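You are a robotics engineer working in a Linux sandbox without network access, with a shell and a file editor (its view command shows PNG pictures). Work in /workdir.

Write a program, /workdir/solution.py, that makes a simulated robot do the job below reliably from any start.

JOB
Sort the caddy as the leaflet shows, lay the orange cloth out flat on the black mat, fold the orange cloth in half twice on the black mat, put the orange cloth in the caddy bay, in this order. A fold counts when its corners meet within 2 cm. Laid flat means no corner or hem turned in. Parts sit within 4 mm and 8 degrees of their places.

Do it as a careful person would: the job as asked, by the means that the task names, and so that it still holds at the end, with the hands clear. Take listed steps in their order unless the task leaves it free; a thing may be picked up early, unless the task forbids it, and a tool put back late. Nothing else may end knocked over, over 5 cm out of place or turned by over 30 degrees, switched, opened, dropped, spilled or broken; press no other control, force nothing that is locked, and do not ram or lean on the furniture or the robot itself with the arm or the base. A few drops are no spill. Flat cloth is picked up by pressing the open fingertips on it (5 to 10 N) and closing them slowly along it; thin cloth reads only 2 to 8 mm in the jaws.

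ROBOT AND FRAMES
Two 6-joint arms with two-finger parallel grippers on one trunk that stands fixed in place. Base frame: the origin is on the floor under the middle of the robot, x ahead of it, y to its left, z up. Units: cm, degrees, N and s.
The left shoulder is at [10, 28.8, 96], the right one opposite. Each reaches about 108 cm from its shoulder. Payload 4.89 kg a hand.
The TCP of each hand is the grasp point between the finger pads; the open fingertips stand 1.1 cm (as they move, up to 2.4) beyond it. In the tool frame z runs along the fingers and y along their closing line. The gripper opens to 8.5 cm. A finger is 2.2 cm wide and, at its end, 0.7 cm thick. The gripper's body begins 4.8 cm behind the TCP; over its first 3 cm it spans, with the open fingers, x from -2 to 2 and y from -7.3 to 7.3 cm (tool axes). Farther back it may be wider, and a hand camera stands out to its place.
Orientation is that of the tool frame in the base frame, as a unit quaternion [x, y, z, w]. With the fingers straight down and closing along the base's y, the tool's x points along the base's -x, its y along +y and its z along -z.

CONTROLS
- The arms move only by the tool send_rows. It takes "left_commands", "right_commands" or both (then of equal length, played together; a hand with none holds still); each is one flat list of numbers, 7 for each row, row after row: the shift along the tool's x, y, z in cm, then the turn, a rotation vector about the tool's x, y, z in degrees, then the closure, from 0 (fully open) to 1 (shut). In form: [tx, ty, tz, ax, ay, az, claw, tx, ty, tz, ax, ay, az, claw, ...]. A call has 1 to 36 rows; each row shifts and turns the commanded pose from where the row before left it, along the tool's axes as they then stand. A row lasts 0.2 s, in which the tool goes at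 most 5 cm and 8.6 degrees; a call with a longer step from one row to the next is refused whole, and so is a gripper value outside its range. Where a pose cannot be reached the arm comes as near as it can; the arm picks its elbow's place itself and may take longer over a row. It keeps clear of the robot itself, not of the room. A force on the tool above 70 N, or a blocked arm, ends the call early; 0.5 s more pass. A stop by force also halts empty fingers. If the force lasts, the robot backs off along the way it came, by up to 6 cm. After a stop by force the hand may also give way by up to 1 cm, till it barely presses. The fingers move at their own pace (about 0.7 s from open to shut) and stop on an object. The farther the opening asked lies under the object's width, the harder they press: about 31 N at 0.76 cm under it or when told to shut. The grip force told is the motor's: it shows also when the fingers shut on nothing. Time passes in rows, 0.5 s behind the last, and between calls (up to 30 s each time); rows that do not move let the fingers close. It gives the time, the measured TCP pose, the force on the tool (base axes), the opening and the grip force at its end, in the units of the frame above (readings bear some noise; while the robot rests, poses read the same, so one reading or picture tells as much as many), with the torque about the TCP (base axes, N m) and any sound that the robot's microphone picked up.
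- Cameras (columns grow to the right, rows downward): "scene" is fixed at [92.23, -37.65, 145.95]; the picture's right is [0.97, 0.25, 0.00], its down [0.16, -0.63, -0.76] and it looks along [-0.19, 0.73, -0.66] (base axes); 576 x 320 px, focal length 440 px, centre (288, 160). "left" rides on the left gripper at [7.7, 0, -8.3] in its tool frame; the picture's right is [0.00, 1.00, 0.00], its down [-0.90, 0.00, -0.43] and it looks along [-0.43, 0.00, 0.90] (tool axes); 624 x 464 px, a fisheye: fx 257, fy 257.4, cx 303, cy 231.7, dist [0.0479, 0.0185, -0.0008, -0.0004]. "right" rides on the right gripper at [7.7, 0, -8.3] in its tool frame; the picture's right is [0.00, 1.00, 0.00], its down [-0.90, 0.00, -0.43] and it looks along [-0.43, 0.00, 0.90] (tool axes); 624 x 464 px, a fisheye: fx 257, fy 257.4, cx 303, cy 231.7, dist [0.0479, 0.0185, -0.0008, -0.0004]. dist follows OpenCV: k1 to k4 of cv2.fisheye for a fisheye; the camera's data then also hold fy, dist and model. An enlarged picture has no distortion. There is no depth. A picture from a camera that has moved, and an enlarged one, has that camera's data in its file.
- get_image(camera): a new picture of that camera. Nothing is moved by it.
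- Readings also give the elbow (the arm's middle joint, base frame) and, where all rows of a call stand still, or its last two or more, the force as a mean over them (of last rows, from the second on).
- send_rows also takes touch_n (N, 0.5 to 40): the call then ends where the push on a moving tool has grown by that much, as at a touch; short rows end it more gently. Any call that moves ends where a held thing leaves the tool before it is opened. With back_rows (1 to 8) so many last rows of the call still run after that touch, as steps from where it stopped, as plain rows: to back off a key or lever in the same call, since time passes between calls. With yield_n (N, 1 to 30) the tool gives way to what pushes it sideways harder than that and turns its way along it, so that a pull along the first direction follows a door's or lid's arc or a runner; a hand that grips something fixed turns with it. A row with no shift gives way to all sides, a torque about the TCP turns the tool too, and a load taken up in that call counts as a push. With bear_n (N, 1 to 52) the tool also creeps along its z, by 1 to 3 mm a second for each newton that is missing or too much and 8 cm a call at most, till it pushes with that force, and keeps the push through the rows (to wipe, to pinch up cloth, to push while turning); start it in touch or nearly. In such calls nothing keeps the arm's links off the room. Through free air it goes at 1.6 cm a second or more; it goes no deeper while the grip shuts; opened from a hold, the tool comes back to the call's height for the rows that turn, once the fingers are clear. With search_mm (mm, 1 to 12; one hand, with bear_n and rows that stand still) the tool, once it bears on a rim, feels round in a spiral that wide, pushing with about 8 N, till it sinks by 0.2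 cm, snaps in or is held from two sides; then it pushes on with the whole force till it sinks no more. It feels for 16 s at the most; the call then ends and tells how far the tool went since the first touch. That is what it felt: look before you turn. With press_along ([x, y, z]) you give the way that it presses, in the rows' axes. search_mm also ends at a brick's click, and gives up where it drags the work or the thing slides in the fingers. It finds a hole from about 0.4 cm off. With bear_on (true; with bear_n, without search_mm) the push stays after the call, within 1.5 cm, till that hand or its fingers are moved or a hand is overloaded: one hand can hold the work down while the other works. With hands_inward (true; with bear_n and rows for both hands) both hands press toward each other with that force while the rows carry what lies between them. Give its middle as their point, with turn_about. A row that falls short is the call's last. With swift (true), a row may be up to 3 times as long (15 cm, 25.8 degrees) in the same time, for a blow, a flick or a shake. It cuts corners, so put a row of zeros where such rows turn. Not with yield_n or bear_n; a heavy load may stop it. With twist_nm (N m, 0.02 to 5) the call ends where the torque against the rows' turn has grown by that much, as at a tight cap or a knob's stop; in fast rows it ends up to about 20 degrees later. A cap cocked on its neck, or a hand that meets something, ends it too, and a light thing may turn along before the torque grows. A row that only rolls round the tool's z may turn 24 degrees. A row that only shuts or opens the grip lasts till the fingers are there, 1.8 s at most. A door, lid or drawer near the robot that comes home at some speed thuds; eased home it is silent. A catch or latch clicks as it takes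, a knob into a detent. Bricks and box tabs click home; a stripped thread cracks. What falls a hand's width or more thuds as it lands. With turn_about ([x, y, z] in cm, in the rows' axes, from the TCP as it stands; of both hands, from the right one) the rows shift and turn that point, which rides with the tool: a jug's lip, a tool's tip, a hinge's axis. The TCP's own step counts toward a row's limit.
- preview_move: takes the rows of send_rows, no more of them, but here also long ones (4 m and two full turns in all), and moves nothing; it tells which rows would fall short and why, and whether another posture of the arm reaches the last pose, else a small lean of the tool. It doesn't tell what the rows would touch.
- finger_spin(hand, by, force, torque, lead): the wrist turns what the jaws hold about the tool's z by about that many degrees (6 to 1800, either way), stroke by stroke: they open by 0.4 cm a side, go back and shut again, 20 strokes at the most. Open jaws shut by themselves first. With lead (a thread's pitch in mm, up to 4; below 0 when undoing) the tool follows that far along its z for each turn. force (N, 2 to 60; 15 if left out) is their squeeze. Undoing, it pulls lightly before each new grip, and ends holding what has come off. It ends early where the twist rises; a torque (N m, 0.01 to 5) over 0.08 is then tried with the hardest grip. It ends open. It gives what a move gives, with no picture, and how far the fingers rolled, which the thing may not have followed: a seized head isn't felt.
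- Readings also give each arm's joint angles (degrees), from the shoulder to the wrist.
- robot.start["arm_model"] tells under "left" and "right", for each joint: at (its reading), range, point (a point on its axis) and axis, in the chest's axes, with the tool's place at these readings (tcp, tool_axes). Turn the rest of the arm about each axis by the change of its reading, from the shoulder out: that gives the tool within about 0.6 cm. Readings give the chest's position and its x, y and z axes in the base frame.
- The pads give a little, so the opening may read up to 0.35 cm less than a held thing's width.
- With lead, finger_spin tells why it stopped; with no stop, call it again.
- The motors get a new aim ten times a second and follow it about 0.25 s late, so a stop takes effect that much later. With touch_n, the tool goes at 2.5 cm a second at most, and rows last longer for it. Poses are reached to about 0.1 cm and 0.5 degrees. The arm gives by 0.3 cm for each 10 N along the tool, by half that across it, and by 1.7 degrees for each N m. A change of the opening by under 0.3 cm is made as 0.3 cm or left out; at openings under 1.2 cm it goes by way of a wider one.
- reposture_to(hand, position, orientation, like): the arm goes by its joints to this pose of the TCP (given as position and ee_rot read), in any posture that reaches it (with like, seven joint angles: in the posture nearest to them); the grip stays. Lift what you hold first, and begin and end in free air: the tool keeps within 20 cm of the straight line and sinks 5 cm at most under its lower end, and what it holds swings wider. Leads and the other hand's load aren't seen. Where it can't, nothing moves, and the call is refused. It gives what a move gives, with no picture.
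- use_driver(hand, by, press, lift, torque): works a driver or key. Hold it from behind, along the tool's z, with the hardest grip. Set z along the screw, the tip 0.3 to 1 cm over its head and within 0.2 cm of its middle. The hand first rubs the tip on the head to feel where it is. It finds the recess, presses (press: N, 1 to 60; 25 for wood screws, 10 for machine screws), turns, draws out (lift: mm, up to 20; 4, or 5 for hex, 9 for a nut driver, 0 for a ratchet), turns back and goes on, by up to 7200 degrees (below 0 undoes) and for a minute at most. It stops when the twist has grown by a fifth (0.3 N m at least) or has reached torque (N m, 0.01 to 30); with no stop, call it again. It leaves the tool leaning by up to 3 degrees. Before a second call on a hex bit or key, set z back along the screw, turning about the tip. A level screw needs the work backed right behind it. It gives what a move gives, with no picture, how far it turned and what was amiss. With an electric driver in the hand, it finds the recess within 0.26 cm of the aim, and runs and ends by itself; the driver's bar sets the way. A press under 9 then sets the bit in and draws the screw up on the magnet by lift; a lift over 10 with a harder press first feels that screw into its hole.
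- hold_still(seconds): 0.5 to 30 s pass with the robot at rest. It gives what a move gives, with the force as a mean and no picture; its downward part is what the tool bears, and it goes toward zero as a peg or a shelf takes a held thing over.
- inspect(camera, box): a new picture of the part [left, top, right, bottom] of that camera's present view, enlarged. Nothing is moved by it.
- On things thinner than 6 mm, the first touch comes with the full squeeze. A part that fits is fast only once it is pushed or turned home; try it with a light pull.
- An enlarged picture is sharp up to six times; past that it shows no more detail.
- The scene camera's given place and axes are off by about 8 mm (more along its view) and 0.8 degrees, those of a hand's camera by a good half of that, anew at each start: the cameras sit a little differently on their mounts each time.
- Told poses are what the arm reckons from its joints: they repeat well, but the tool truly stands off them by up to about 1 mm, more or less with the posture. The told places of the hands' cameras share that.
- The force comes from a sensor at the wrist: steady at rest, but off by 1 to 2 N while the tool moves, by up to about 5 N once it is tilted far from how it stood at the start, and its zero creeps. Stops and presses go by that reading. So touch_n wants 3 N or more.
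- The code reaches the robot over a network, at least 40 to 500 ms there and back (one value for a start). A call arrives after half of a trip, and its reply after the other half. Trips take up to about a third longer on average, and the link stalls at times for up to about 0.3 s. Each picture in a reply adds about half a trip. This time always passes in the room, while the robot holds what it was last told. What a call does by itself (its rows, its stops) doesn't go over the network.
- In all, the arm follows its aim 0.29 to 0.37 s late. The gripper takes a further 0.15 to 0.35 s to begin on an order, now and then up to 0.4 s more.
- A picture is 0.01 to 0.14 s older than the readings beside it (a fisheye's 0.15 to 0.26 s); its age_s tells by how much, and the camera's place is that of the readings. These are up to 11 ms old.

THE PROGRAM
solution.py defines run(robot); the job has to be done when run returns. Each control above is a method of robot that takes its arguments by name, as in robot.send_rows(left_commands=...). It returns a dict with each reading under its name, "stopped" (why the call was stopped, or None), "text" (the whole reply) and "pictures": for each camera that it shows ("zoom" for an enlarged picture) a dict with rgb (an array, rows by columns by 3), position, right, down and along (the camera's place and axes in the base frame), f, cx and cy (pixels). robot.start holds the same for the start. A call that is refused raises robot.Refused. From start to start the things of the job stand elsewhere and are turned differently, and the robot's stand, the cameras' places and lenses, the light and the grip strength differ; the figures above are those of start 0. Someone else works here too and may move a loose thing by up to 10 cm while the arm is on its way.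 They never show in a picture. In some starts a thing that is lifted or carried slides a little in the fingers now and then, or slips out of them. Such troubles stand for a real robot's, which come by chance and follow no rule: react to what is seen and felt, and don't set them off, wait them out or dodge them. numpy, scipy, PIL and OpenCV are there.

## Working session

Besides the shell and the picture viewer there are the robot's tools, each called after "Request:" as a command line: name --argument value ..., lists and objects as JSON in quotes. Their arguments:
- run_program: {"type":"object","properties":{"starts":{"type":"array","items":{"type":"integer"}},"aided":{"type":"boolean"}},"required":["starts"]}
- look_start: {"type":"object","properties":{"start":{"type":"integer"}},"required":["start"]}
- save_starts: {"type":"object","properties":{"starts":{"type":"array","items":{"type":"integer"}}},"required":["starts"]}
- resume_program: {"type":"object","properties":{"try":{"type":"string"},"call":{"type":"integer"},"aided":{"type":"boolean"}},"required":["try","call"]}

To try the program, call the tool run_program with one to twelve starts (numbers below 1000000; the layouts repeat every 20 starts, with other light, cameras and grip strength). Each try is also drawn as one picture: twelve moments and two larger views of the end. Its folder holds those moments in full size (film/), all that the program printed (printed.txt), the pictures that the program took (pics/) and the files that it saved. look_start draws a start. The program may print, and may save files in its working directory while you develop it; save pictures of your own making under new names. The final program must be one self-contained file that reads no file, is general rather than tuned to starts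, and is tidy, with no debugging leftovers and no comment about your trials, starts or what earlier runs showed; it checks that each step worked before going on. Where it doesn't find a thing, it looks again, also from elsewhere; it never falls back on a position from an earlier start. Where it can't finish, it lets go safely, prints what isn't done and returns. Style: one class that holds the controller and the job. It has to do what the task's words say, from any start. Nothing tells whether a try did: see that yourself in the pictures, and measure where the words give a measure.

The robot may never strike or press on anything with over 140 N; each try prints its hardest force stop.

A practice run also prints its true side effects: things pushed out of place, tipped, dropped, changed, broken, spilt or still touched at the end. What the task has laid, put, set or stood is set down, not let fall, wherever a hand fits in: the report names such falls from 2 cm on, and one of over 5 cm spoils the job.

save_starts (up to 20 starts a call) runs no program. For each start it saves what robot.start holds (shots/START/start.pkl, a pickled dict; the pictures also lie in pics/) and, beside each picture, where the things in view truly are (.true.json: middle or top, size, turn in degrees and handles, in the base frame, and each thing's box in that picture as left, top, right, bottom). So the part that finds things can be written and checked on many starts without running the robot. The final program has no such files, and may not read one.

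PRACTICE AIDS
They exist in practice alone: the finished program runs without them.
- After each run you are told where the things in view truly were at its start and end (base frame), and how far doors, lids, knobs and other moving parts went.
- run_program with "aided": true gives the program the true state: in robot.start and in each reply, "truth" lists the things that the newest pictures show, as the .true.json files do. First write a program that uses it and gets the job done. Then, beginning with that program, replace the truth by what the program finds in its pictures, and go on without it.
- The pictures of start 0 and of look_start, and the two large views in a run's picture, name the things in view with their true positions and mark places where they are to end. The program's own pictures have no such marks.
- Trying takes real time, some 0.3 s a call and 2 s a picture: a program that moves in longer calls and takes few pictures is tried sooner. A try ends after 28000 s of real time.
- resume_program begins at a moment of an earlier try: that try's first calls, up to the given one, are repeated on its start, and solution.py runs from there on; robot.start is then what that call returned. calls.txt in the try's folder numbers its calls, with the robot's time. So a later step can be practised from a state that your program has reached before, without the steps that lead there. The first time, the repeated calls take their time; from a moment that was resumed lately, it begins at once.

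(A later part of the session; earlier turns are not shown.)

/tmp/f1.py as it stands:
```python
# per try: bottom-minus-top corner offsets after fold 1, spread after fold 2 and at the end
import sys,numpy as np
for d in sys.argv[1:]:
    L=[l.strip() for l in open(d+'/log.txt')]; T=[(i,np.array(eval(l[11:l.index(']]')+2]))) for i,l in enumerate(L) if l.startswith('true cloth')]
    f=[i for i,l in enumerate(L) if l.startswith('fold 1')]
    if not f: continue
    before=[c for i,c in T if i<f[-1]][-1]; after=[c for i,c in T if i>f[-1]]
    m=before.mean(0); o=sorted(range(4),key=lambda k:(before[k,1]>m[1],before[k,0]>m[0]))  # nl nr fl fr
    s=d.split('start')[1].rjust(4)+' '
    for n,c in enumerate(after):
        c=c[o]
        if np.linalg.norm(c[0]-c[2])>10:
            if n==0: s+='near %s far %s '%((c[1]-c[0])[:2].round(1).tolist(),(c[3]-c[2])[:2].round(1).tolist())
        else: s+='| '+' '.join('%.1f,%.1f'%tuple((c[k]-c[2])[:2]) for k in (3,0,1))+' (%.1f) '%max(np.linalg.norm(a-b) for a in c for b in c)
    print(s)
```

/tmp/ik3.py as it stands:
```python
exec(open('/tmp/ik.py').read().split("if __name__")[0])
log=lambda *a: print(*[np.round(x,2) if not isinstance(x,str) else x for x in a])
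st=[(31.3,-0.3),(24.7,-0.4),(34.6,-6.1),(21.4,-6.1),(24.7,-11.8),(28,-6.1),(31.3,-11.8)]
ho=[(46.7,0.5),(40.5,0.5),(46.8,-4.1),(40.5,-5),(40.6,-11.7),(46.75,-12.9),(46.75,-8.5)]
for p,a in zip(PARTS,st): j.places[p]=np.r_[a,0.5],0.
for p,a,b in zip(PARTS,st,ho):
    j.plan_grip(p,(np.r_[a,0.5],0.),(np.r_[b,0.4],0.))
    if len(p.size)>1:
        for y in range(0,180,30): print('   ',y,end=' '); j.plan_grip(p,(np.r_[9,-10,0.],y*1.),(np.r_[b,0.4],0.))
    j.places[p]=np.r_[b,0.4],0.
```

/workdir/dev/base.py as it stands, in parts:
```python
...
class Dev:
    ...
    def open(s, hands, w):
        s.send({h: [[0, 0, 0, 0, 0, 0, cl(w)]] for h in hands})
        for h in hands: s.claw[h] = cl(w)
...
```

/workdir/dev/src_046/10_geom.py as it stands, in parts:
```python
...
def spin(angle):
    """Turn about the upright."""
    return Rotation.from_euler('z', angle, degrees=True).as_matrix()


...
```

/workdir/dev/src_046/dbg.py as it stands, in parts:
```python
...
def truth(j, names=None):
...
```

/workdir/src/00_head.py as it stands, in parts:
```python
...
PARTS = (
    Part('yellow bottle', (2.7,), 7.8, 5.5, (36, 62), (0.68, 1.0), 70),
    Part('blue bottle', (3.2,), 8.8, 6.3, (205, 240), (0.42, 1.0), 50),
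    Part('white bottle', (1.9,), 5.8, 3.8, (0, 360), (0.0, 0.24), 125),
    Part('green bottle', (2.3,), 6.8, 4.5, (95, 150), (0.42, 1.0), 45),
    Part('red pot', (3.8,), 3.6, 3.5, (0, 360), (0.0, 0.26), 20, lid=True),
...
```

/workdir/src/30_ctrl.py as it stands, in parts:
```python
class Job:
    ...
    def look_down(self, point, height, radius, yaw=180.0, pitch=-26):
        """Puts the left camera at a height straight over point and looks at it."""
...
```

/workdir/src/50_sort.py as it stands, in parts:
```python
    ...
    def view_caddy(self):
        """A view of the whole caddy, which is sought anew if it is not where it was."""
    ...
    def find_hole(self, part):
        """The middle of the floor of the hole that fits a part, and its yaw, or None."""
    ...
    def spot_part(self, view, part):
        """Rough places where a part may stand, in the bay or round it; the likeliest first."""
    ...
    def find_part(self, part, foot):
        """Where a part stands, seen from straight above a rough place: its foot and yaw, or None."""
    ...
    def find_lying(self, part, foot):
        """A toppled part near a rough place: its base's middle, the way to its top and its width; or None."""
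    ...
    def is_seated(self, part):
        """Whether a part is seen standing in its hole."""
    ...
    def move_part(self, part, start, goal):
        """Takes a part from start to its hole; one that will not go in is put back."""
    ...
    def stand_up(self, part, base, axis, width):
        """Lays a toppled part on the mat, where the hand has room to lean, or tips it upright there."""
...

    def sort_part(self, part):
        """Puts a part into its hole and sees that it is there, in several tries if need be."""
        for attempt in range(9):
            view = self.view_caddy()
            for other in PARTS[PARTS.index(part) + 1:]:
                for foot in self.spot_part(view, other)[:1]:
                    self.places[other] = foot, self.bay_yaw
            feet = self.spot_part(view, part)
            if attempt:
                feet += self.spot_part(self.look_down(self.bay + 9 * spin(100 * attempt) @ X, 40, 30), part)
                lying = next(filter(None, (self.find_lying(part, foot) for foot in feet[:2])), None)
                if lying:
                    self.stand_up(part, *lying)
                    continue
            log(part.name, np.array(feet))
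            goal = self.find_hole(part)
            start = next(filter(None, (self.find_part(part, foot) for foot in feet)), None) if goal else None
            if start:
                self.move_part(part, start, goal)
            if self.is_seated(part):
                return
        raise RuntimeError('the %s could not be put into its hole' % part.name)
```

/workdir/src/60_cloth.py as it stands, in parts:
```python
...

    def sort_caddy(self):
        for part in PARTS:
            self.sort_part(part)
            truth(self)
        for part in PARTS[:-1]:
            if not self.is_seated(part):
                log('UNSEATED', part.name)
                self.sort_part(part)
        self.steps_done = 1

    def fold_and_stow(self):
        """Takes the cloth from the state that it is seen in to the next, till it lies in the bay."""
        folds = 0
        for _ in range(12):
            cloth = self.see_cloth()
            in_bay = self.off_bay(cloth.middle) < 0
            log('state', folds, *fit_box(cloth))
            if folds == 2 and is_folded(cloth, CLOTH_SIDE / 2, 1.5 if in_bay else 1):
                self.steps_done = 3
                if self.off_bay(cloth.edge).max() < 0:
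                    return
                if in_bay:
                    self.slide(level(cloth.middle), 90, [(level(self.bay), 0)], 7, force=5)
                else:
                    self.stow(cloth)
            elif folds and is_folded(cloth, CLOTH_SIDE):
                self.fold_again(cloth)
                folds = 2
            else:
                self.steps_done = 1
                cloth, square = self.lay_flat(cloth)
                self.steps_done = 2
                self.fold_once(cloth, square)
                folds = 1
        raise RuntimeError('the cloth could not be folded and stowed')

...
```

```bash
cd /workdir; for d in runs/052*; do echo == $d; grep -n -E "taper|stand up|DROP|true |took|stood|FAIL|STOP|DONE|Error|put back|lost|^down|missed" $d/log.txt | cut -c1-130 | head -60; done
```

```text
== runs/052_start1
19:DROP yellow bottle [36.27, -0.03, 9.22]
22:     true yellow [31.6, -0.17, 2.06] -135.0 90
31:  taper 0.44
32:stand up False [35.71, -0.1, 1.85] [-1.0, 0.0, 0.0] 9 0.21 [31.31, -0.1, 3.15]
33:  took 2.68 [0.06, -0.02, 0.12]
34:  stood 2.68 [0.07, 0.1, 0.03]
36:     true yellow [8.96, -5.81, 1.56] 135.0 90
43:  taper 0.56
44:stand up True [8.9, -9.86, 1.35] [0.0, 1.0, 0.0] 3 0.43 [8.9, -5.7, 2.53]
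45:  took 2.68 [-0.07, 0.02, 0.02]
46:  stood 2.68 [0.05, -0.0, -0.03]
48:     true yellow [9.03, -10.12, 4.06] -143.0 0
69:down -0.06 0 0.08 [2.0, -0.1, 2.6] 2.68
71:     true yellow [46.73, 0.53, 4.56] -143.0 0
84:DROP pink eraser [36.22, -8.98, 12.05]
87:     true pink [32.86, -8.51, 2.16] -31.0 90
96:  taper -0.06
97:stand up False [34.85, -8.65, 2.0] [-1.0, 0.08, 0.0] 0 0 0
99:     true pink [32.86, -8.51, 2.16] 90.0 90
106:  taper 0.0
107:stand up False [34.81, -8.61, 2.0] [-1.0, 0.07, 0.0] 0 0 0
109:     true pink [32.79, -8.44, 2.16] 88.0 90
116:  taper -0.0
117:stand up False [34.77, -8.54, 2.0] [-1.0, 0.06, 0.0] 0 0 0
119:     true pink [32.79, -8.44, 2.16] 98.0 90
126:  taper 0.0
127:stand up False [34.77, -8.51, 2.0] [-1.0, 0.05, 0.0] 0 0 0
129:     true pink [32.79, -8.44, 2.16] 100.0 90
136:  taper 0.06
137:stand up False [34.72, -8.49, 2.0] [-1.0, 0.04, 0.0] 0 0 0
139:     true pink [32.72, -8.37, 2.16] 93.0 90
146:  taper 0.06
147:stand up False [34.63, -8.38, 2.0] [-1.0, 0.03, 0.0] 0 0 0
149:     true pink [32.65, -8.3, 2.16] 94.0 90
156:  taper 0.0
157:stand up False [34.66, -8.32, 2.0] [-1.0, 0.0, 0.0] 0 0 0
159:     true pink [32.65, -8.3, 2.16] 81.0 90
166:  taper -0.06
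167:stand up False [34.56, -8.27, 2.0] [-1.0, 0.0, 0.0] 0 0 0
169:     true pink [32.58, -8.23, 2.16] 99.0 90
170:FAIL the pink eraser could not be put into its hole
171:DONE
== runs/052_start4
19:DROP yellow bottle [36.34, 0.1, 9.22]
22:     true yellow [31.7, 0.04, 1.99] -141.0 90
31:  taper 0.56
32:stand up False [35.77, -0.03, 1.85] [-1.0, 0.0, 0.0] 9 0.2 [31.37, -0.03, 3.15]
33:  took 2.68 [0.06, -0.01, 0.1]
34:  stood 2.68 [-0.06, -0.02, 0.02]
36:     true yellow [9.08, -5.94, 1.49] -45.0 90
43:  taper 0.62
44:stand up True [9.1, -10.08, 1.35] [0.0, 1.0, 0.0] 3 0.43 [9.1, -5.92, 2.53]
45:  took 2.68 [0.02, -0.03, 0.06]
46:  #92 STOP stopped in row 19 (left hand): the held thing left the tool; the comma
47:  stood 1.6 [0.03, -0.05, 6.02]
49:     true yellow [8.25, -15.42, 1.49] -48.0 90
56:  taper -0.56
57:stand up False [8.51, -11.32, 1.35] [-0.06, -1.0, -0.0] 12 0.45 [8.28, -15.43, 2.88]
58:  took 2.68 [-0.03, 0.03, -0.19]
59:  stood 2.68 [-0.04, 0.03, 0.05]
61:     true yellow [8.94, -5.94, 1.49] 135.0 90
68:  taper 0.62
69:stand up True [9.02, -10.02, 1.35] [0.0, 1.0, 0.0] 3 0.43 [9.02, -5.85, 2.53]
70:  took 2.68 [-0.05, 0.04, 0.1]
71:  stood 2.68 [0.02, -0.02, -0.11]
73:     true yellow [9.02, -10.11, 3.99] 54.0 0
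94:down -0.06 0 0.07 [1.5, -0.4, 1.4] 2.68
96:     true yellow [46.69, 0.63, 4.49] 54.0 0
109:DROP pink eraser [36.75, -9.15, 12.08]
112:     true pink [33.98, -9.15, 2.09] -34.0 90
121:  taper 0.06
122:stand up False [35.93, -9.22, 2.0] [-1.0, 0.0, 0.0] 0 0 0
124:     true pink [33.91, -9.08, 2.09] 95.0 90
131:  taper 0.0
132:stand up False [35.85, -9.21, 2.0] [-1.0, 0.0, 0.0] 0 0 0
134:     true pink [33.91, -9.08, 2.09] 88.0 90
141:  taper -0.06
142:stand up False [31.9, -9.12, 2.0] [1.0, 0.0, 0.0] 0 0 0
144:     true pink [33.84, -9.01, 2.09] 101.0 90
151:  taper -0.06
152:stand up False [31.87, -9.16, 2.0] [1.0, 0.03, 0.0] 0 0 0
154:     true pink [33.84, -9.01, 2.09] 85.0 90
161:  taper -0.06
162:stand up False [31.89, -9.11, 2.0] [1.0, 0.03, 0.0] 0 0 0
164:     true pink [33.91, -8.94, 2.09] 91.0 90
171:  taper -0.0
172:stand up False [31.91, -9.07, 2.0] [1.0, 0.04, 0.0] 0 0 0
174:     true pink [33.91, -8.94, 2.09] 95.0 90
181:  taper -0.0
182:stand up False [31.92, -9.05, 2.0] [1.0, 0.04, 0.0] 0 0 0
184:     true pink [33.91, -8.94, 2.09] 95.0 90
191:  taper 0.0
192:stand up False [31.97, -9.01, 2.0] [1.0, 0.04, 0.0] 0 0 0
194:     true pink [33.91, -8.79, 2.09] 93.0 90
195:FAIL the pink eraser could not be put into its hole
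196:DONE
```

```bash
cd /workdir; cat > /tmp/ed5.py <<'E'
def rep(a,b):
    global s
    assert s.count(a)==1,(s.count(a),a)
    s=s.replace(a,b)
p='/workdir/src/50_sort.py'; s=open(p).read()
i=s.index('    def sort_part')
s=s[:i]+'''    def sort_part(self, part, others, doubt):
        """Puts a part into its hole, mindful of the other loose ones; True once it is seen there."""
        for attempt in range(7):
            view = self.view_caddy()
            for other in others:
                for foot in self.spot_part(view, other)[:1]:
                    self.places[other] = foot, self.bay_yaw
            feet = self.spot_part(view, part)
            if attempt or doubt:
                feet += self.spot_part(self.look_down(self.bay + 9 * spin(100 * attempt) @ X, 40, 30), part)
                lying = next(filter(None, (self.find_lying(part, foot) for foot in feet[:2])), None)
                if lying:
                    self.stand_up(part, *lying)
                    continue
            log(part.name, np.array(feet))
            goal = self.find_hole(part)
            start = next(filter(None, (self.find_part(part, foot) for foot in feet)), None) if goal else None
            if start:
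                self.move_part(part, start, goal)
            if self.is_seated(part):
                return True
        return False
'''
rep("def sort_part(self, part, others, doubt):","def sort_part(self, part, others):")
rep("if attempt or doubt:","if attempt:")
open(p,'w').write(s)
p='/workdir/src/60_cloth.py'; s=open(p).read()
i=s.index('    def sort_caddy'); k=s.index('    def fold_and_stow')
s=s[:i]+'''    def sort_caddy(self):
        """Sorts the parts in turn, and goes back to any that is then not seen in its hole."""
        loose = list(PARTS)
        for _ in range(3):
            for part in tuple(loose):
                if self.sort_part(part, [other for other in loose if other != part]):
                    loose.remove(part)
                truth(self)
            loose = [part for part in PARTS if not self.is_seated(part)]
            log('LOOSE', [part.name for part in loose])
            if not loose:
                self.steps_done = 1
                return
        raise RuntimeError('the %s could not be put into its hole' % loose[0].name)

'''+s[k:]
open(p,'w').write(s)
E
python3 /tmp/ed5.py && sh mk.sh /tmp/run1.py && python3 /tmp/ik3.py | head -2; rm -rf dev/src_053; cp -r src dev/src_053
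```

```text
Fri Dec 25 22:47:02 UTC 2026
grip 0.68 [-0.61  0.    5.73] 180.0 20.0 0.0 2.7
grip 0.65 [-0.75 -0.2   6.5 ] -165.0 26.0 0.0 3.2
```

Request:
run_program --starts '[42,43,44,45,46,47,48,49,50,51]' --aided true

```text
start 42: the program ran to its end; ended at 680 s after 362 calls; force stops 0; side effects: none; picture: runs/053_start42/film.png
truly, at the start (base frame, cm): blue guitar polish bottle middle [83.8, 27.0, 79.1], turned -45.0 degrees; yellow fretboard oil bottle middle [88.5, 22.3, 78.6], turned -45.0 degrees; green string cleaner bottle middle [77.4, 25.2, 78.1], turned -45.0 degrees; white nut lubricant bottle middle [86.8, 15.9, 77.6], turned -45.0 degrees; red wax pot middle [75.7, 18.9, 76.5], turned -45.0 degrees; purple coarse fret eraser middle [80.4, 14.2, 76.7], turned -45.0 degrees; pink fine fret eraser middle [82.1, 20.6, 76.7], turned -45.0 degrees; orange cloth middle [96.6, 35.7, 75.6], its own corners [[96.6, 45.8, 74.1], [87.1, 35.0, 74.1], [99.2, 26.5, 74.1], [108.1, 36.4, 74.2]], 32% lying open; black mat top [66.5, 44.6, 74.2], turned -45.0 degrees; caddy bay top [82.1, 20.6, 74.7], turned -45.0 degrees
truly, at the end (base frame, cm): blue guitar polish bottle middle [95.6, 16.3, 79.1], turned -45.0 degrees; yellow fretboard oil bottle middle [99.9, 12.0, 78.6], turned -45.0 degrees; green string cleaner bottle middle [91.7, 12.5, 78.1], turned -45.0 degrees; white nut lubricant bottle middle [96.7, 8.7, 77.6], turned -45.0 degrees; red wax pot middle [86.9, 7.7, 76.5], turned -45.0 degrees; purple coarse fret eraser middle [93.6, 5.5, 76.7], turned -45.0 degrees; pink fine fret eraser middle [90.5, 2.5, 76.7], turned -45.0 degrees; orange cloth middle [83.1, 20.8, 75.1], its own corners [[82.6, 11.1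, 75.1], [82.9, 11.7, 75.7], [82.4, 11.6, 74.8], [82.5, 11.5, 75.0]], 27% lying open; black mat top [66.5, 44.6, 74.2], turned -45.0 degrees; caddy bay top [82.1, 20.6, 74.7], turned -45.0 degrees; care kit caddy middle [86.3, 16.3, 75.3], turned -45.0 degrees
The caddy is sorted, and the folded cloth lies in its bay.

start 43: the program ran to its end; ended at 709 s after 358 calls; force stops 0; side effects: none; picture: runs/053_start43/film.png
truly, at the start (base frame, cm): blue guitar polish bottle middle [83.8, 27.0, 79.1], turned -45.0 degrees; yellow fretboard oil bottle middle [88.5, 22.3, 78.6], turned -45.0 degrees; green string cleaner bottle middle [77.4, 25.3, 78.1], turned -45.0 degrees; white nut lubricant bottle middle [86.8, 15.9, 77.6], turned -45.0 degrees; red wax pot middle [75.7, 18.9, 76.5], turned -45.0 degrees; purple coarse fret eraser middle [80.4, 14.2, 76.7], turned -45.0 degrees; pink fine fret eraser middle [82.1, 20.6, 76.7], turned -45.0 degrees; orange cloth middle [96.6, 35.7, 75.6], its own corners [[96.6, 45.8, 74.1], [87.1, 35.0, 74.1], [99.2, 26.5, 74.1], [108.1, 36.4, 74.2]], 32% lying open; black mat top [66.5, 44.6, 74.2], turned -45.0 degrees; caddy bay top [82.1, 20.6, 74.7], turned -45.0 degrees
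truly, at the end (base frame, cm): blue guitar polish bottle middle [95.6, 16.3, 79.1], turned -44.0 degrees; yellow fretboard oil bottle middle [100.0, 11.9, 78.6], turned -45.0 degrees; green string cleaner bottle middle [91.8, 12.5, 78.1], turned -46.0 degrees; white nut lubricant bottle middle [96.8, 8.7, 77.6], turned -45.0 degrees; red wax pot middle [87.0, 7.7, 76.5], turned -45.0 degrees; purple coarse fret eraser middle [93.7, 5.6, 76.7], turned -45.0 degrees; pink fine fret eraser middle [90.5, 2.5, 76.7], turned -45.0 degrees; orange cloth middle [82.9, 20.6, 75.1], its own corners [[82.9, 10.8, 75.1], [83.4, 11.6, 75.7], [82.7, 11.5, 74.8], [82.8, 11.4, 75.0]], 27% lying open; black mat top [66.5, 44.6, 74.2], turned -45.0 degrees; caddy bay top [82.1, 20.6, 74.7], turned -45.0 degrees; care kit caddy middle [86.3, 16.4, 75.3], turned -45.0 degrees
The caddy is sorted, and the folded cloth lies in its bay.

start 44: the program ran to its end; ended at 701 s after 384 calls; force stops 0; side effects: none; picture: runs/053_start44/film.png
truly, at the start (base frame, cm): blue guitar polish bottle middle [83.8, 27.0, 79.1], turned -45.0 degrees; yellow fretboard oil bottle middle [88.5, 22.3, 78.6], turned -45.0 degrees; green string cleaner bottle middle [77.4, 25.2, 78.1], turned -45.0 degrees; white nut lubricant bottle middle [86.8, 15.9, 77.6], turned -45.0 degrees; red wax pot middle [75.7, 18.9, 76.5], turned -45.0 degrees; purple coarse fret eraser middle [80.4, 14.2, 76.7], turned -45.0 degrees; pink fine fret eraser middle [82.1, 20.6, 76.7], turned -45.0 degrees; orange cloth middle [96.6, 35.7, 75.6], its own corners [[96.6, 45.8, 74.1], [87.1, 35.0, 74.1], [99.2, 26.5, 74.1], [108.1, 36.4, 74.2]], 32% lying open; black mat top [66.5, 44.6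, 74.2], turned -45.0 degrees; caddy bay top [82.1, 20.6, 74.7], turned -45.0 degrees; care kit caddy middle [86.3, 16.3, 75.3], turned -45.0 degrees
truly, at the end (base frame, cm): blue guitar polish bottle middle [95.6, 16.4, 79.1], turned -45.0 degrees; yellow fretboard oil bottle middle [100.0, 12.1, 78.6], turned -54.0 degrees; green string cleaner bottle middle [91.9, 12.6, 78.1], turned -45.0 degrees; white nut lubricant bottle middle [96.7, 8.7, 77.6], turned -47.0 degrees; red wax pot middle [87.0, 7.7, 76.5], turned -45.0 degrees; purple coarse fret eraser middle [93.6, 5.7, 76.7], turned -45.0 degrees; pink fine fret eraser middle [90.6, 2.5, 76.7], turned -45.0 degrees; orange cloth middle [83.2, 20.8, 75.1], its own corners [[83.2, 11.0, 75.1], [83.5, 11.7, 75.7], [83.0, 11.7, 74.8], [83.0, 11.6, 75.0]], 27% lying open; black mat top [66.5, 44.6, 74.2], turned -45.0 degrees; caddy bay top [82.1, 20.6, 74.7], turned -45.0 degrees; care kit caddy middle [86.3, 16.3, 75.3], turned -45.0 degrees
The caddy is sorted, and the folded cloth lies in its bay.

start 45: the program ran to its end; ended at 675 s after 346 calls; force stops 0; side effects: none; picture: runs/053_start45/film.png
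truly, at the start (base frame, cm): blue guitar polish bottle middle [83.8, 27.0, 79.1], turned -45.0 degrees; yellow fretboard oil bottle middle [88.5, 22.3, 78.6], turned -45.0 degrees; green string cleaner bottle middle [77.4, 25.2, 78.1], turned -45.0 degrees; white nut lubricant bottle middle [86.8, 15.9, 77.6], turned -45.0 degrees; red wax pot middle [75.7, 18.9, 76.5], turned -45.0 degrees; purple coarse fret eraser middle [80.4, 14.2, 76.7], turned -45.0 degrees; pink fine fret eraser middle [82.1, 20.6, 76.7], turned -45.0 degrees; orange cloth middle [96.6, 35.7, 75.6], its own corners [[96.6, 45.8, 74.1], [87.1, 35.0, 74.1], [99.2, 26.5, 74.1], [108.1, 36.4, 74.2]], 32% lying open; black mat top [66.5, 44.6, 74.2], turned -45.0 degrees; caddy bay top [82.1, 20.6, 74.7], turned -45.0 degrees; blue t-shirt middle [32.9, 81.8, 77.1], its own corners (two of the hem, then the upper outer ends) [[25.4, 80.7, 74.4], [29.5, 80.1, 74.4], [39.2, 78.3, 74.3], [22.3, 84.5, 74.3]], the middle of its top edge [43.8, 88.8, 75.6], 18% lying open
truly, at the end (base frame, cm): blue guitar polish bottle middle [95.7, 16.4, 79.1], turned -46.0 degrees; yellow fretboard oil bottle middle [100.0, 12.0, 78.6], turned -46.0 degrees; green string cleaner bottle middle [91.8, 12.6, 78.1], turned -45.0 degrees; white nut lubricant bottle middle [96.7, 8.7, 77.6], turned -45.0 degrees; red wax pot middle [87.1, 7.7, 76.5], turned -45.0 degrees; purple coarse fret eraser middle [93.7, 5.6, 76.7], turned -45.0 degrees; pink fine fret eraser middle [90.5, 2.5, 76.7], turned -45.0 degrees; orange cloth middle [83.0, 20.6, 75.1], its own corners [[82.9, 11.0, 75.1], [83.1, 11.7, 75.7], [82.8, 11.4, 74.8], [83.0, 11.5, 75.0]], 27% lying open; black mat top [66.5, 44.6, 74.2], turned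 -45.0 degrees; caddy bay top [82.1, 20.6, 74.7], turned -45.0 degrees; care kit caddy middle [86.3, 16.3, 75.3], turned -45.0 degrees
The caddy is sorted, and the folded cloth lies in its bay.

start 46: the program ran to its end; ended at 650 s after 364 calls; force stops 0; side effects: none; picture: runs/053_start46/film.png
truly, at the start (base frame, cm): blue guitar polish bottle middle [83.8, 27.0, 79.1], turned -45.0 degrees; yellow fretboard oil bottle middle [88.5, 22.3, 78.6], turned -45.0 degrees; green string cleaner bottle middle [77.4, 25.3, 78.1], turned -45.0 degrees; white nut lubricant bottle middle [86.8, 15.9, 77.6], turned -45.0 degrees; red wax pot middle [75.7, 18.9, 76.5], turned -45.0 degrees; purple coarse fret eraser middle [80.4, 14.2, 76.7], turned -45.0 degrees; pink fine fret eraser middle [82.1, 20.6, 76.7], turned -45.0 degrees; orange cloth middle [96.6, 35.7, 75.6], its own corners [[96.6, 45.8, 74.1], [87.1, 35.0, 74.1], [99.2, 26.5, 74.1], [108.1, 36.4, 74.2]], 32% lying open; black mat top [66.5, 44.6, 74.2], turned -45.0 degrees; caddy bay top [82.1, 20.6, 74.7], turned -45.0 degrees
truly, at the end (base frame, cm): blue guitar polish bottle middle [95.6, 16.4, 79.1], turned -45.0 degrees; yellow fretboard oil bottle middle [100.0, 12.0, 78.6], turned -45.0 degrees; green string cleaner bottle middle [91.8, 12.6, 78.1], turned -45.0 degrees; white nut lubricant bottle middle [96.7, 8.7, 77.6], turned -45.0 degrees; red wax pot middle [87.0, 7.8, 76.5], turned -45.0 degrees; purple coarse fret eraser middle [93.6, 5.6, 76.7], turned -45.0 degrees; pink fine fret eraser middle [90.5, 2.5, 76.7], turned -45.0 degrees; orange cloth middle [82.7, 20.5, 75.1], its own corners [[83.0, 10.7, 75.1], [83.3, 11.4, 75.5], [83.0, 11.5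, 74.8], [83.1, 11.2, 74.9]], 27% lying open; black mat top [66.5, 44.6, 74.2], turned -45.0 degrees; caddy bay top [82.1, 20.6, 74.7], turned -45.0 degrees; care kit caddy middle [86.3, 16.4, 75.3], turned -45.0 degrees
The caddy is sorted, and the folded cloth lies in its bay.

start 47: the program ran to its end; ended at 676 s after 353 calls; force stops 0; side effects: none; picture: runs/053_start47/film.png
truly, at the start (base frame, cm): blue guitar polish bottle middle [83.8, 27.0, 79.1], turned -45.0 degrees; yellow fretboard oil bottle middle [88.5, 22.3, 78.6], turned -45.0 degrees; green string cleaner bottle middle [77.4, 25.2, 78.1], turned -45.0 degrees; white nut lubricant bottle middle [86.8, 15.9, 77.6], turned -45.0 degrees; red wax pot middle [75.7, 18.9, 76.5], turned -45.0 degrees; purple coarse fret eraser middle [80.4, 14.2, 76.7], turned -45.0 degrees; pink fine fret eraser middle [82.1, 20.6, 76.7], turned -45.0 degrees; orange cloth middle [96.6, 35.7, 75.6], its own corners [[96.6, 45.8, 74.1], [87.1, 35.0, 74.1], [99.2, 26.5, 74.1], [108.1, 36.4, 74.2]], 32% lying open; black mat top [66.5, 44.6, 74.2], turned -45.0 degrees; caddy bay top [82.1, 20.6, 74.7], turned -45.0 degrees
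truly, at the end (base frame, cm): blue guitar polish bottle middle [95.6, 16.3, 79.1], turned -44.0 degrees; yellow fretboard oil bottle middle [99.9, 11.9, 78.6], turned -52.0 degrees; green string cleaner bottle middle [91.7, 12.5, 78.1], turned -45.0 degrees; white nut lubricant bottle middle [96.8, 8.7, 77.6], turned -45.0 degrees; red wax pot middle [87.0, 7.6, 76.5], turned -45.0 degrees; purple coarse fret eraser middle [93.7, 5.6, 76.7], turned -45.0 degrees; pink fine fret eraser middle [90.5, 2.4, 76.7], turned -45.0 degrees; orange cloth middle [83.1, 20.7, 75.1], its own corners [[83.6, 11.1, 75.0], [84.0, 11.8, 75.6], [83.4, 11.5, 74.8], [83.7, 11.5, 74.9]], 28% lying open; black mat top [66.5, 44.6, 74.2], turned -45.0 degrees; caddy bay top [82.1, 20.6, 74.7], turned -45.0 degrees; care kit caddy middle [86.3, 16.3, 75.3], turned -45.0 degrees
The caddy is sorted, and the folded cloth lies in its bay.

start 48: the program ran to its end; ended at 760 s after 371 calls; force stops 0; side effects: none; picture: runs/053_start48/film.png
truly, at the start (base frame, cm): blue guitar polish bottle middle [83.8, 27.0, 79.1], turned -45.0 degrees; yellow fretboard oil bottle middle [88.5, 22.3, 78.6], turned -45.0 degrees; green string cleaner bottle middle [77.4, 25.3, 78.1], turned -45.0 degrees; white nut lubricant bottle middle [86.8, 15.9, 77.6], turned -45.0 degrees; red wax pot middle [75.7, 18.9, 76.5], turned -45.0 degrees; purple coarse fret eraser middle [80.4, 14.2, 76.7], turned -45.0 degrees; pink fine fret eraser middle [82.1, 20.6, 76.7], turned -45.0 degrees; orange cloth middle [96.6, 35.7, 75.6], its own corners [[96.6, 45.8, 74.1], [87.1, 35.0, 74.1], [99.2, 26.5, 74.1], [108.1, 36.4, 74.2]], 32% lying open; black mat top [66.5, 44.6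, 74.2], turned -45.0 degrees; caddy bay top [82.1, 20.6, 74.7], turned -45.0 degrees
truly, at the end (base frame, cm): blue guitar polish bottle middle [95.5, 16.4, 79.1], turned -45.0 degrees; yellow fretboard oil bottle middle [100.1, 12.1, 78.6], turned -44.0 degrees; green string cleaner bottle middle [91.8, 12.4, 78.1], turned -45.0 degrees; white nut lubricant bottle middle [96.8, 8.7, 77.6], turned -45.0 degrees; red wax pot middle [87.0, 7.8, 76.5], turned -39.0 degrees; purple coarse fret eraser middle [93.6, 5.5, 76.7], turned -45.0 degrees; pink fine fret eraser middle [90.6, 2.4, 76.7], turned -45.0 degrees; orange cloth middle [83.0, 20.6, 75.1], its own corners [[83.4, 10.7, 74.9], [83.7, 11.5, 75.9], [83.3, 11.8, 74.8], [83.6, 11.3, 74.9]], 27% lying open; black mat top [66.5, 44.6, 74.2], turned -45.0 degrees; caddy bay top [82.1, 20.6, 74.7], turned -45.0 degrees; care kit caddy middle [86.3, 16.4, 75.3], turned -45.0 degrees
The caddy is sorted, and the folded cloth lies in its bay.

start 49: the program ran to its end; ended at 629 s after 343 calls; force stops 0; side effects: none; picture: runs/053_start49/film.png
truly, at the start (base frame, cm): blue guitar polish bottle middle [83.8, 27.0, 79.1], turned -45.0 degrees; yellow fretboard oil bottle middle [88.5, 22.3, 78.6], turned -45.0 degrees; green string cleaner bottle middle [77.4, 25.2, 78.1], turned -45.0 degrees; white nut lubricant bottle middle [86.8, 15.9, 77.6], turned -45.0 degrees; red wax pot middle [75.7, 18.9, 76.5], turned -45.0 degrees; purple coarse fret eraser middle [80.4, 14.2, 76.7], turned -45.0 degrees; pink fine fret eraser middle [82.1, 20.6, 76.7], turned -45.0 degrees; orange cloth middle [96.6, 35.7, 75.6], its own corners [[96.6, 45.8, 74.1], [87.1, 35.0, 74.1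], [99.2, 26.5, 74.1], [108.1, 36.4, 74.2]], 32% lying open; black mat top [66.5, 44.6, 74.2], turned -45.0 degrees; caddy bay top [82.1, 20.6, 74.7], turned -45.0 degrees; care kit caddy middle [86.3, 16.3, 75.3], turned -45.0 degrees
truly, at the end (base frame, cm): blue guitar polish bottle middle [95.6, 16.4, 79.1], turned -45.0 degrees; yellow fretboard oil bottle middle [100.0, 11.9, 78.6], turned -45.0 degrees; green string cleaner bottle middle [91.8, 12.5, 78.1], turned -44.0 degrees; white nut lubricant bottle middle [96.7, 8.7, 77.6], turned -45.0 degrees; red wax pot middle [86.9, 7.7, 76.5], turned -45.0 degrees; purple coarse fret eraser middle [93.7, 5.5, 76.7], turned -44.0 degrees; pink fine fret eraser middle [90.5, 2.5, 76.7], turned -45.0 degrees; orange cloth middle [83.0, 20.7, 75.1], its own corners [[83.3, 11.0, 74.9], [83.7, 11.7, 75.8], [82.8, 11.6, 74.8], [83.2, 11.7, 74.9]], 27% lying open; black mat top [66.5, 44.6, 74.2], turned -45.0 degrees; caddy bay top [82.1, 20.6, 74.7], turned -45.0 degrees; care kit caddy middle [86.3, 16.3, 75.3], turned -45.0 degrees
The caddy is sorted, and the folded cloth lies in its bay.

start 50: the program ran to its end; ended at 630 s after 360 calls; force stops 0; side effects: none; picture: runs/053_start50/film.png
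truly, at the start (base frame, cm): blue guitar polish bottle middle [83.8, 27.0, 79.1], turned -45.0 degrees; yellow fretboard oil bottle middle [88.5, 22.3, 78.6], turned -45.0 degrees; green string cleaner bottle middle [77.4, 25.2, 78.1], turned -45.0 degrees; white nut lubricant bottle middle [86.8, 15.9, 77.6], turned -45.0 degrees; red wax pot middle [75.7, 18.9, 76.5], turned -45.0 degrees; purple coarse fret eraser middle [80.4, 14.2, 76.7], turned -45.0 degrees; pink fine fret eraser middle [82.1, 20.6, 76.7], turned -45.0 degrees; orange cloth middle [96.6, 35.7, 75.6], its own corners [[96.6, 45.8, 74.1], [87.1, 35.0, 74.1], [99.2, 26.5, 74.1], [108.1, 36.4, 74.2]], 32% lying open; black mat top [66.5, 44.6, 74.2], turned -45.0 degrees; caddy bay top [82.1, 20.6, 74.7], turned -45.0 degrees
truly, at the end (base frame, cm): blue guitar polish bottle middle [95.7, 16.4, 79.1], turned -45.0 degrees; yellow fretboard oil bottle middle [100.0, 12.0, 78.6], turned -45.0 degrees; green string cleaner bottle middle [91.8, 12.5, 78.1], turned -45.0 degrees; white nut lubricant bottle middle [96.7, 8.7, 77.6], turned -45.0 degrees; red wax pot middle [87.0, 7.7, 76.5], turned -50.0 degrees; purple coarse fret eraser middle [93.7, 5.6, 76.7], turned -45.0 degrees; pink fine fret eraser middle [90.6, 2.5, 76.7], turned -45.0 degrees; orange cloth middle [83.0, 20.7, 75.2], its own corners [[82.3, 11.0, 75.0], [82.6, 11.6, 75.9], [81.6, 11.6, 74.8], [81.9, 11.6, 74.9]], 28% lying open; black mat top [66.5, 44.6, 74.2], turned -45.0 degrees; caddy bay top [82.1, 20.6, 74.7], turned -45.0 degrees; care kit caddy middle [86.3, 16.3, 75.3], turned -45.0 degrees
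The caddy is sorted, and the folded cloth lies in its bay.

start 51: the program ran to its end; ended at 682 s after 349 calls; force stops 0; side effects: none; picture: runs/053_start51/film.png
truly, at the start (base frame, cm): blue guitar polish bottle middle [83.8, 27.0, 79.1], turned -45.0 degrees; yellow fretboard oil bottle middle [88.5, 22.3, 78.6], turned -45.0 degrees; green string cleaner bottle middle [77.4, 25.2, 78.1], turned -45.0 degrees; white nut lubricant bottle middle [86.8, 15.9, 77.6], turned -45.0 degrees; red wax pot middle [75.7, 18.9, 76.5], turned -45.0 degrees; purple coarse fret eraser middle [80.4, 14.2, 76.7], turned -45.0 degrees; pink fine fret eraser middle [82.1, 20.6, 76.7], turned -45.0 degrees; orange cloth middle [96.6, 35.7, 75.6], its own corners [[96.6, 45.8, 74.1], [87.1, 35.0, 74.1], [99.2, 26.5, 74.1], [108.1, 36.4, 74.2]], 32% lying open; black mat top [66.5, 44.6, 74.2], turned -45.0 degrees; caddy bay top [82.1, 20.6, 74.7], turned -45.0 degrees
truly, at the end (base frame, cm): blue guitar polish bottle middle [95.7, 16.3, 79.1], turned -45.0 degrees; yellow fretboard oil bottle middle [100.0, 11.9, 78.6], turned -46.0 degrees; green string cleaner bottle middle [91.7, 12.5, 78.1], turned -45.0 degrees; white nut lubricant bottle middle [96.7, 8.7, 77.6], turned -45.0 degrees; red wax pot middle [87.0, 7.7, 76.5], turned -45.0 degrees; purple coarse fret eraser middle [93.6, 5.6, 76.7], turned -45.0 degrees; pink fine fret eraser middle [90.5, 2.4, 76.7], turned -45.0 degrees; orange cloth middle [83.0, 20.8, 75.2], its own corners [[82.4, 11.0, 75.0], [82.8, 11.7, 75.7], [82.0, 11.7, 74.8], [82.3, 11.8, 74.9]], 28% lying open; black mat top [66.5, 44.6, 74.2], turned -45.0 degrees; caddy bay top [82.1, 20.6, 74.7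], turned -45.0 degrees; care kit caddy middle [86.3, 16.3, 75.3], turned -45.0 degrees
The caddy is sorted, and the folded cloth lies in its bay.
```

```bash
cd /workdir; python3 /tmp/sum.py $(ls -d runs/053_*) | cut -c1-250; python3 /tmp/f1.py $(ls -d runs/053_*) | cut -c1-250
```

```text
42: y b w g r p p LOOSE [] | A0.31 flank | A0.48 sweep | A0.77 pull1 | A0.79 pull3 | A1.0 c1 | A1.0 S0.6 | A1.02 P0.29/0.29 | A0.51(m0.7) [13.82x27.72 b0.83] | A0.5(m1.0) o2.04 E0.29 | A0.26(m0.8) [13.78x13.84 b0.69] | A0.25(m1.4) o2.52 E0.44 | A0.25
43: y b w g r p p LOOSE [] | A0.31 flank | A0.48 sweep | A0.81 pull1 | A0.9 pull3 | A1.01 c1 | A1.0 S0.6 | A1.02 P0.29/0.29 | A0.52(m0.8) [13.87x27.72 b0.92] | A0.5(m1.0) o2.06 E0.25 | A0.26(m0.9) [13.88x13.94 b0.51] | A0.25(m1.4) o2.46 E0.4 | A0.25(
44: y #44 STOP stopped in row 7 (left hand): the held thing left the tool; the comman lying? [33.26, -0.21, 0.5] [3.31, 3.31] 90.0 lying? [33.21, -0.2, 0.5] [3.31, 3.31] 90.0 y down-0.06,0:0.8 b w g r p p LOOSE [] | A0.3 flank | A0.45 sweep | A0.77 p
45: y b w g r p p LOOSE [] | A0.31 flank | A0.47 sweep | A0.76 pull1 | A0.79 pull3 | A0.99 c1 | A0.99 P0.27/0.27 | A0.51(m0.9) [13.79x27.57 b0.9] | A0.5(m1.1) o2.11 E0.27 | A0.25(m0.9) [13.72x13.73 b0.52] | A0.24(m1.3) o2.51 E0.44 | A0.25(m1.0) [13.3
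46: y b w g r p p LOOSE [] | A0.31 flank | A0.53 sweep | A0.76 pull2 | A0.82 pull3 | A0.93 pull1 | A1.0 c3 | A1.0 S0.75 | A1.0 P0.28/0.28 | A0.51(m1.4) [13.84x27.52 b0.78] | A0.5(m1.4) o1.96 E0.24 | A0.25(m0.8) [13.67x13.84 b0.45] | A0.25(m1.7) o2.54
47: y b w g r down-0.06,0:1.35 down-0.2,0:2.06 down0.08,0:0.11 p p LOOSE [] | A0.31 flank | A0.46 sweep | A0.77 pull1 | A0.82 pull3 | A1.0 c1 | A1.0 P0.28/0.24 | A0.51(m0.9) [13.89x27.52 b0.95] | A0.5(m1.2) o1.96 E0.24 | A0.26(m0.9) [13.77x13.82 b0.6
48: y b w g r p down-0.06,0:2.09 down-0.2,0:2.1 down0.08,0:0.1 p LOOSE [] | A0.31 flank | A0.47 sweep | A0.78 pull2 | A0.88 pull3 | A0.96 pull1 | A1.01 c3 | A1.02 S0.87 | A1.01 P0.29/0.29 | A0.52(m1.0) [13.92x27.68 b1.07] | A0.5(m1.1) o1.92 E0.29 | A
49: y b w g r p p LOOSE [] | A0.31 flank | A0.46 sweep | A0.78 pull1 | A0.77 pull3 | A1.01 c1 | A1.01 P0.26/0.26 | A0.51(m0.7) [13.82x27.58 b1.02] | A0.5(m0.9) o2.12 E0.23 | A0.26(m0.9) [13.88x13.74 b0.63] | A0.24(m1.3) o2.49 E0.4 | A0.25(m1.4) [13.6
50: y b w g r p p LOOSE [] | A0.31 flank | A0.45 sweep | A0.77 pull1 | A0.8 pull3 | A1.0 c1 | A1.0 S0.6 | A1.02 P0.29/0.25 | A0.51(m0.9) [13.85x27.67 b0.9] | A0.5(m1.2) o2.12 E0.29 | A0.26(m1.0) [13.84x13.84 b0.54] | A0.25(m1.5) o2.62 E0.44 | A0.25(m
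51: y b w g r p p LOOSE [] | A0.31 flank | A0.45 sweep | A0.77 pull1 | A0.77 pull3 | A1.01 c1 | A1.01 P0.29/0.29 | A0.51(m0.8) [13.9x27.56 b0.93] | A0.5(m0.8) o1.91 E0.24 | A0.26(m1.0) [13.87x13.69 b0.63] | A0.25(m1.6) o2.31 E0.4 | A0.25(m1.2) [13.71
  42 near [0.5, 0.0] far [0.1, 0.1] | 0.0,-0.1 -0.3,0.3 0.1,0.1 (0.8) | -0.1,0.0 0.4,-0.3 0.1,-0.4 (1.4) | -0.1,0.0 0.4,-0.2 0.2,0.4 (1.0) 
  43 near [0.6, 0.2] far [0.2, 0.3] | 0.2,0.2 -0.5,0.7 0.0,0.2 (0.9) | -0.1,-0.1 0.5,-0.6 0.1,-0.6 (1.4) | -0.1,0.0 0.5,-0.4 0.3,0.6 (1.2) 
  44 near [0.7, 0.2] far [0.2, 0.3] | 0.1,0.3 -0.5,0.5 0.0,0.2 (0.8) | -0.1,-0.1 0.5,-0.5 -0.1,-0.5 (1.3) | 0.0,0.0 0.6,-0.3 0.3,0.4 (1.0) 
  45 near [0.6, 0.5] far [0.0, 0.4] | 0.0,0.3 -0.2,0.8 0.2,0.3 (0.9) | 0.0,-0.3 0.2,-0.8 -0.2,-0.6 (1.3) | -0.1,-0.2 0.2,-0.5 -0.1,0.2 (1.0) 
  46 near [1.1, -0.4] far [0.3, 0.0] | 0.2,-0.1 -0.1,0.6 0.4,0.4 (0.8) | -0.2,0.2 0.3,-0.5 -0.3,-1.0 (1.7) | -0.3,0.1 0.3,-0.5 0.0,0.2 (0.9) 
  47 near [0.3, 0.3] far [0.2, 0.4] | 0.2,0.5 -0.2,0.7 0.2,0.3 (0.9) | 0.0,-0.3 0.4,-0.5 -0.2,-0.8 (1.4) | -0.2,-0.2 0.2,-0.3 0.0,0.4 (1.0) 
  48 near [0.9, -0.1] far [0.2, -0.1] | 0.3,-0.2 -0.1,0.8 0.5,0.6 (1.1) | -0.1,0.1 0.3,-0.7 -0.3,-1.1 (1.5) | -0.5,0.2 0.3,-0.5 0.0,0.2 (1.3) 
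  49 near [0.3, 0.5] far [0.1, 0.5] | 0.3,0.4 -0.4,0.6 0.0,0.1 (0.9) | -0.1,-0.3 0.5,-0.7 0.1,-0.5 (1.3) | -0.2,-0.3 0.6,-0.4 0.4,0.4 (1.4) 
  50 near [0.5, 0.1] far [0.2, 0.3] | 0.3,0.2 -0.6,0.4 -0.1,0.2 (1.0) | -0.3,0.0 0.5,-0.3 0.3,-0.4 (1.5) | -0.3,-0.2 0.7,-0.2 0.4,0.5 (1.5) 
  51 near [0.6, 0.4] far [0.2, 0.6] | 0.2,0.4 -0.4,0.7 0.0,0.1 (1.0) | -0.2,-0.2 0.6,-0.6 0.4,-0.1 (1.6) | -0.1,-0.3 0.6,-0.5 0.4,0.3 (1.2) 
```

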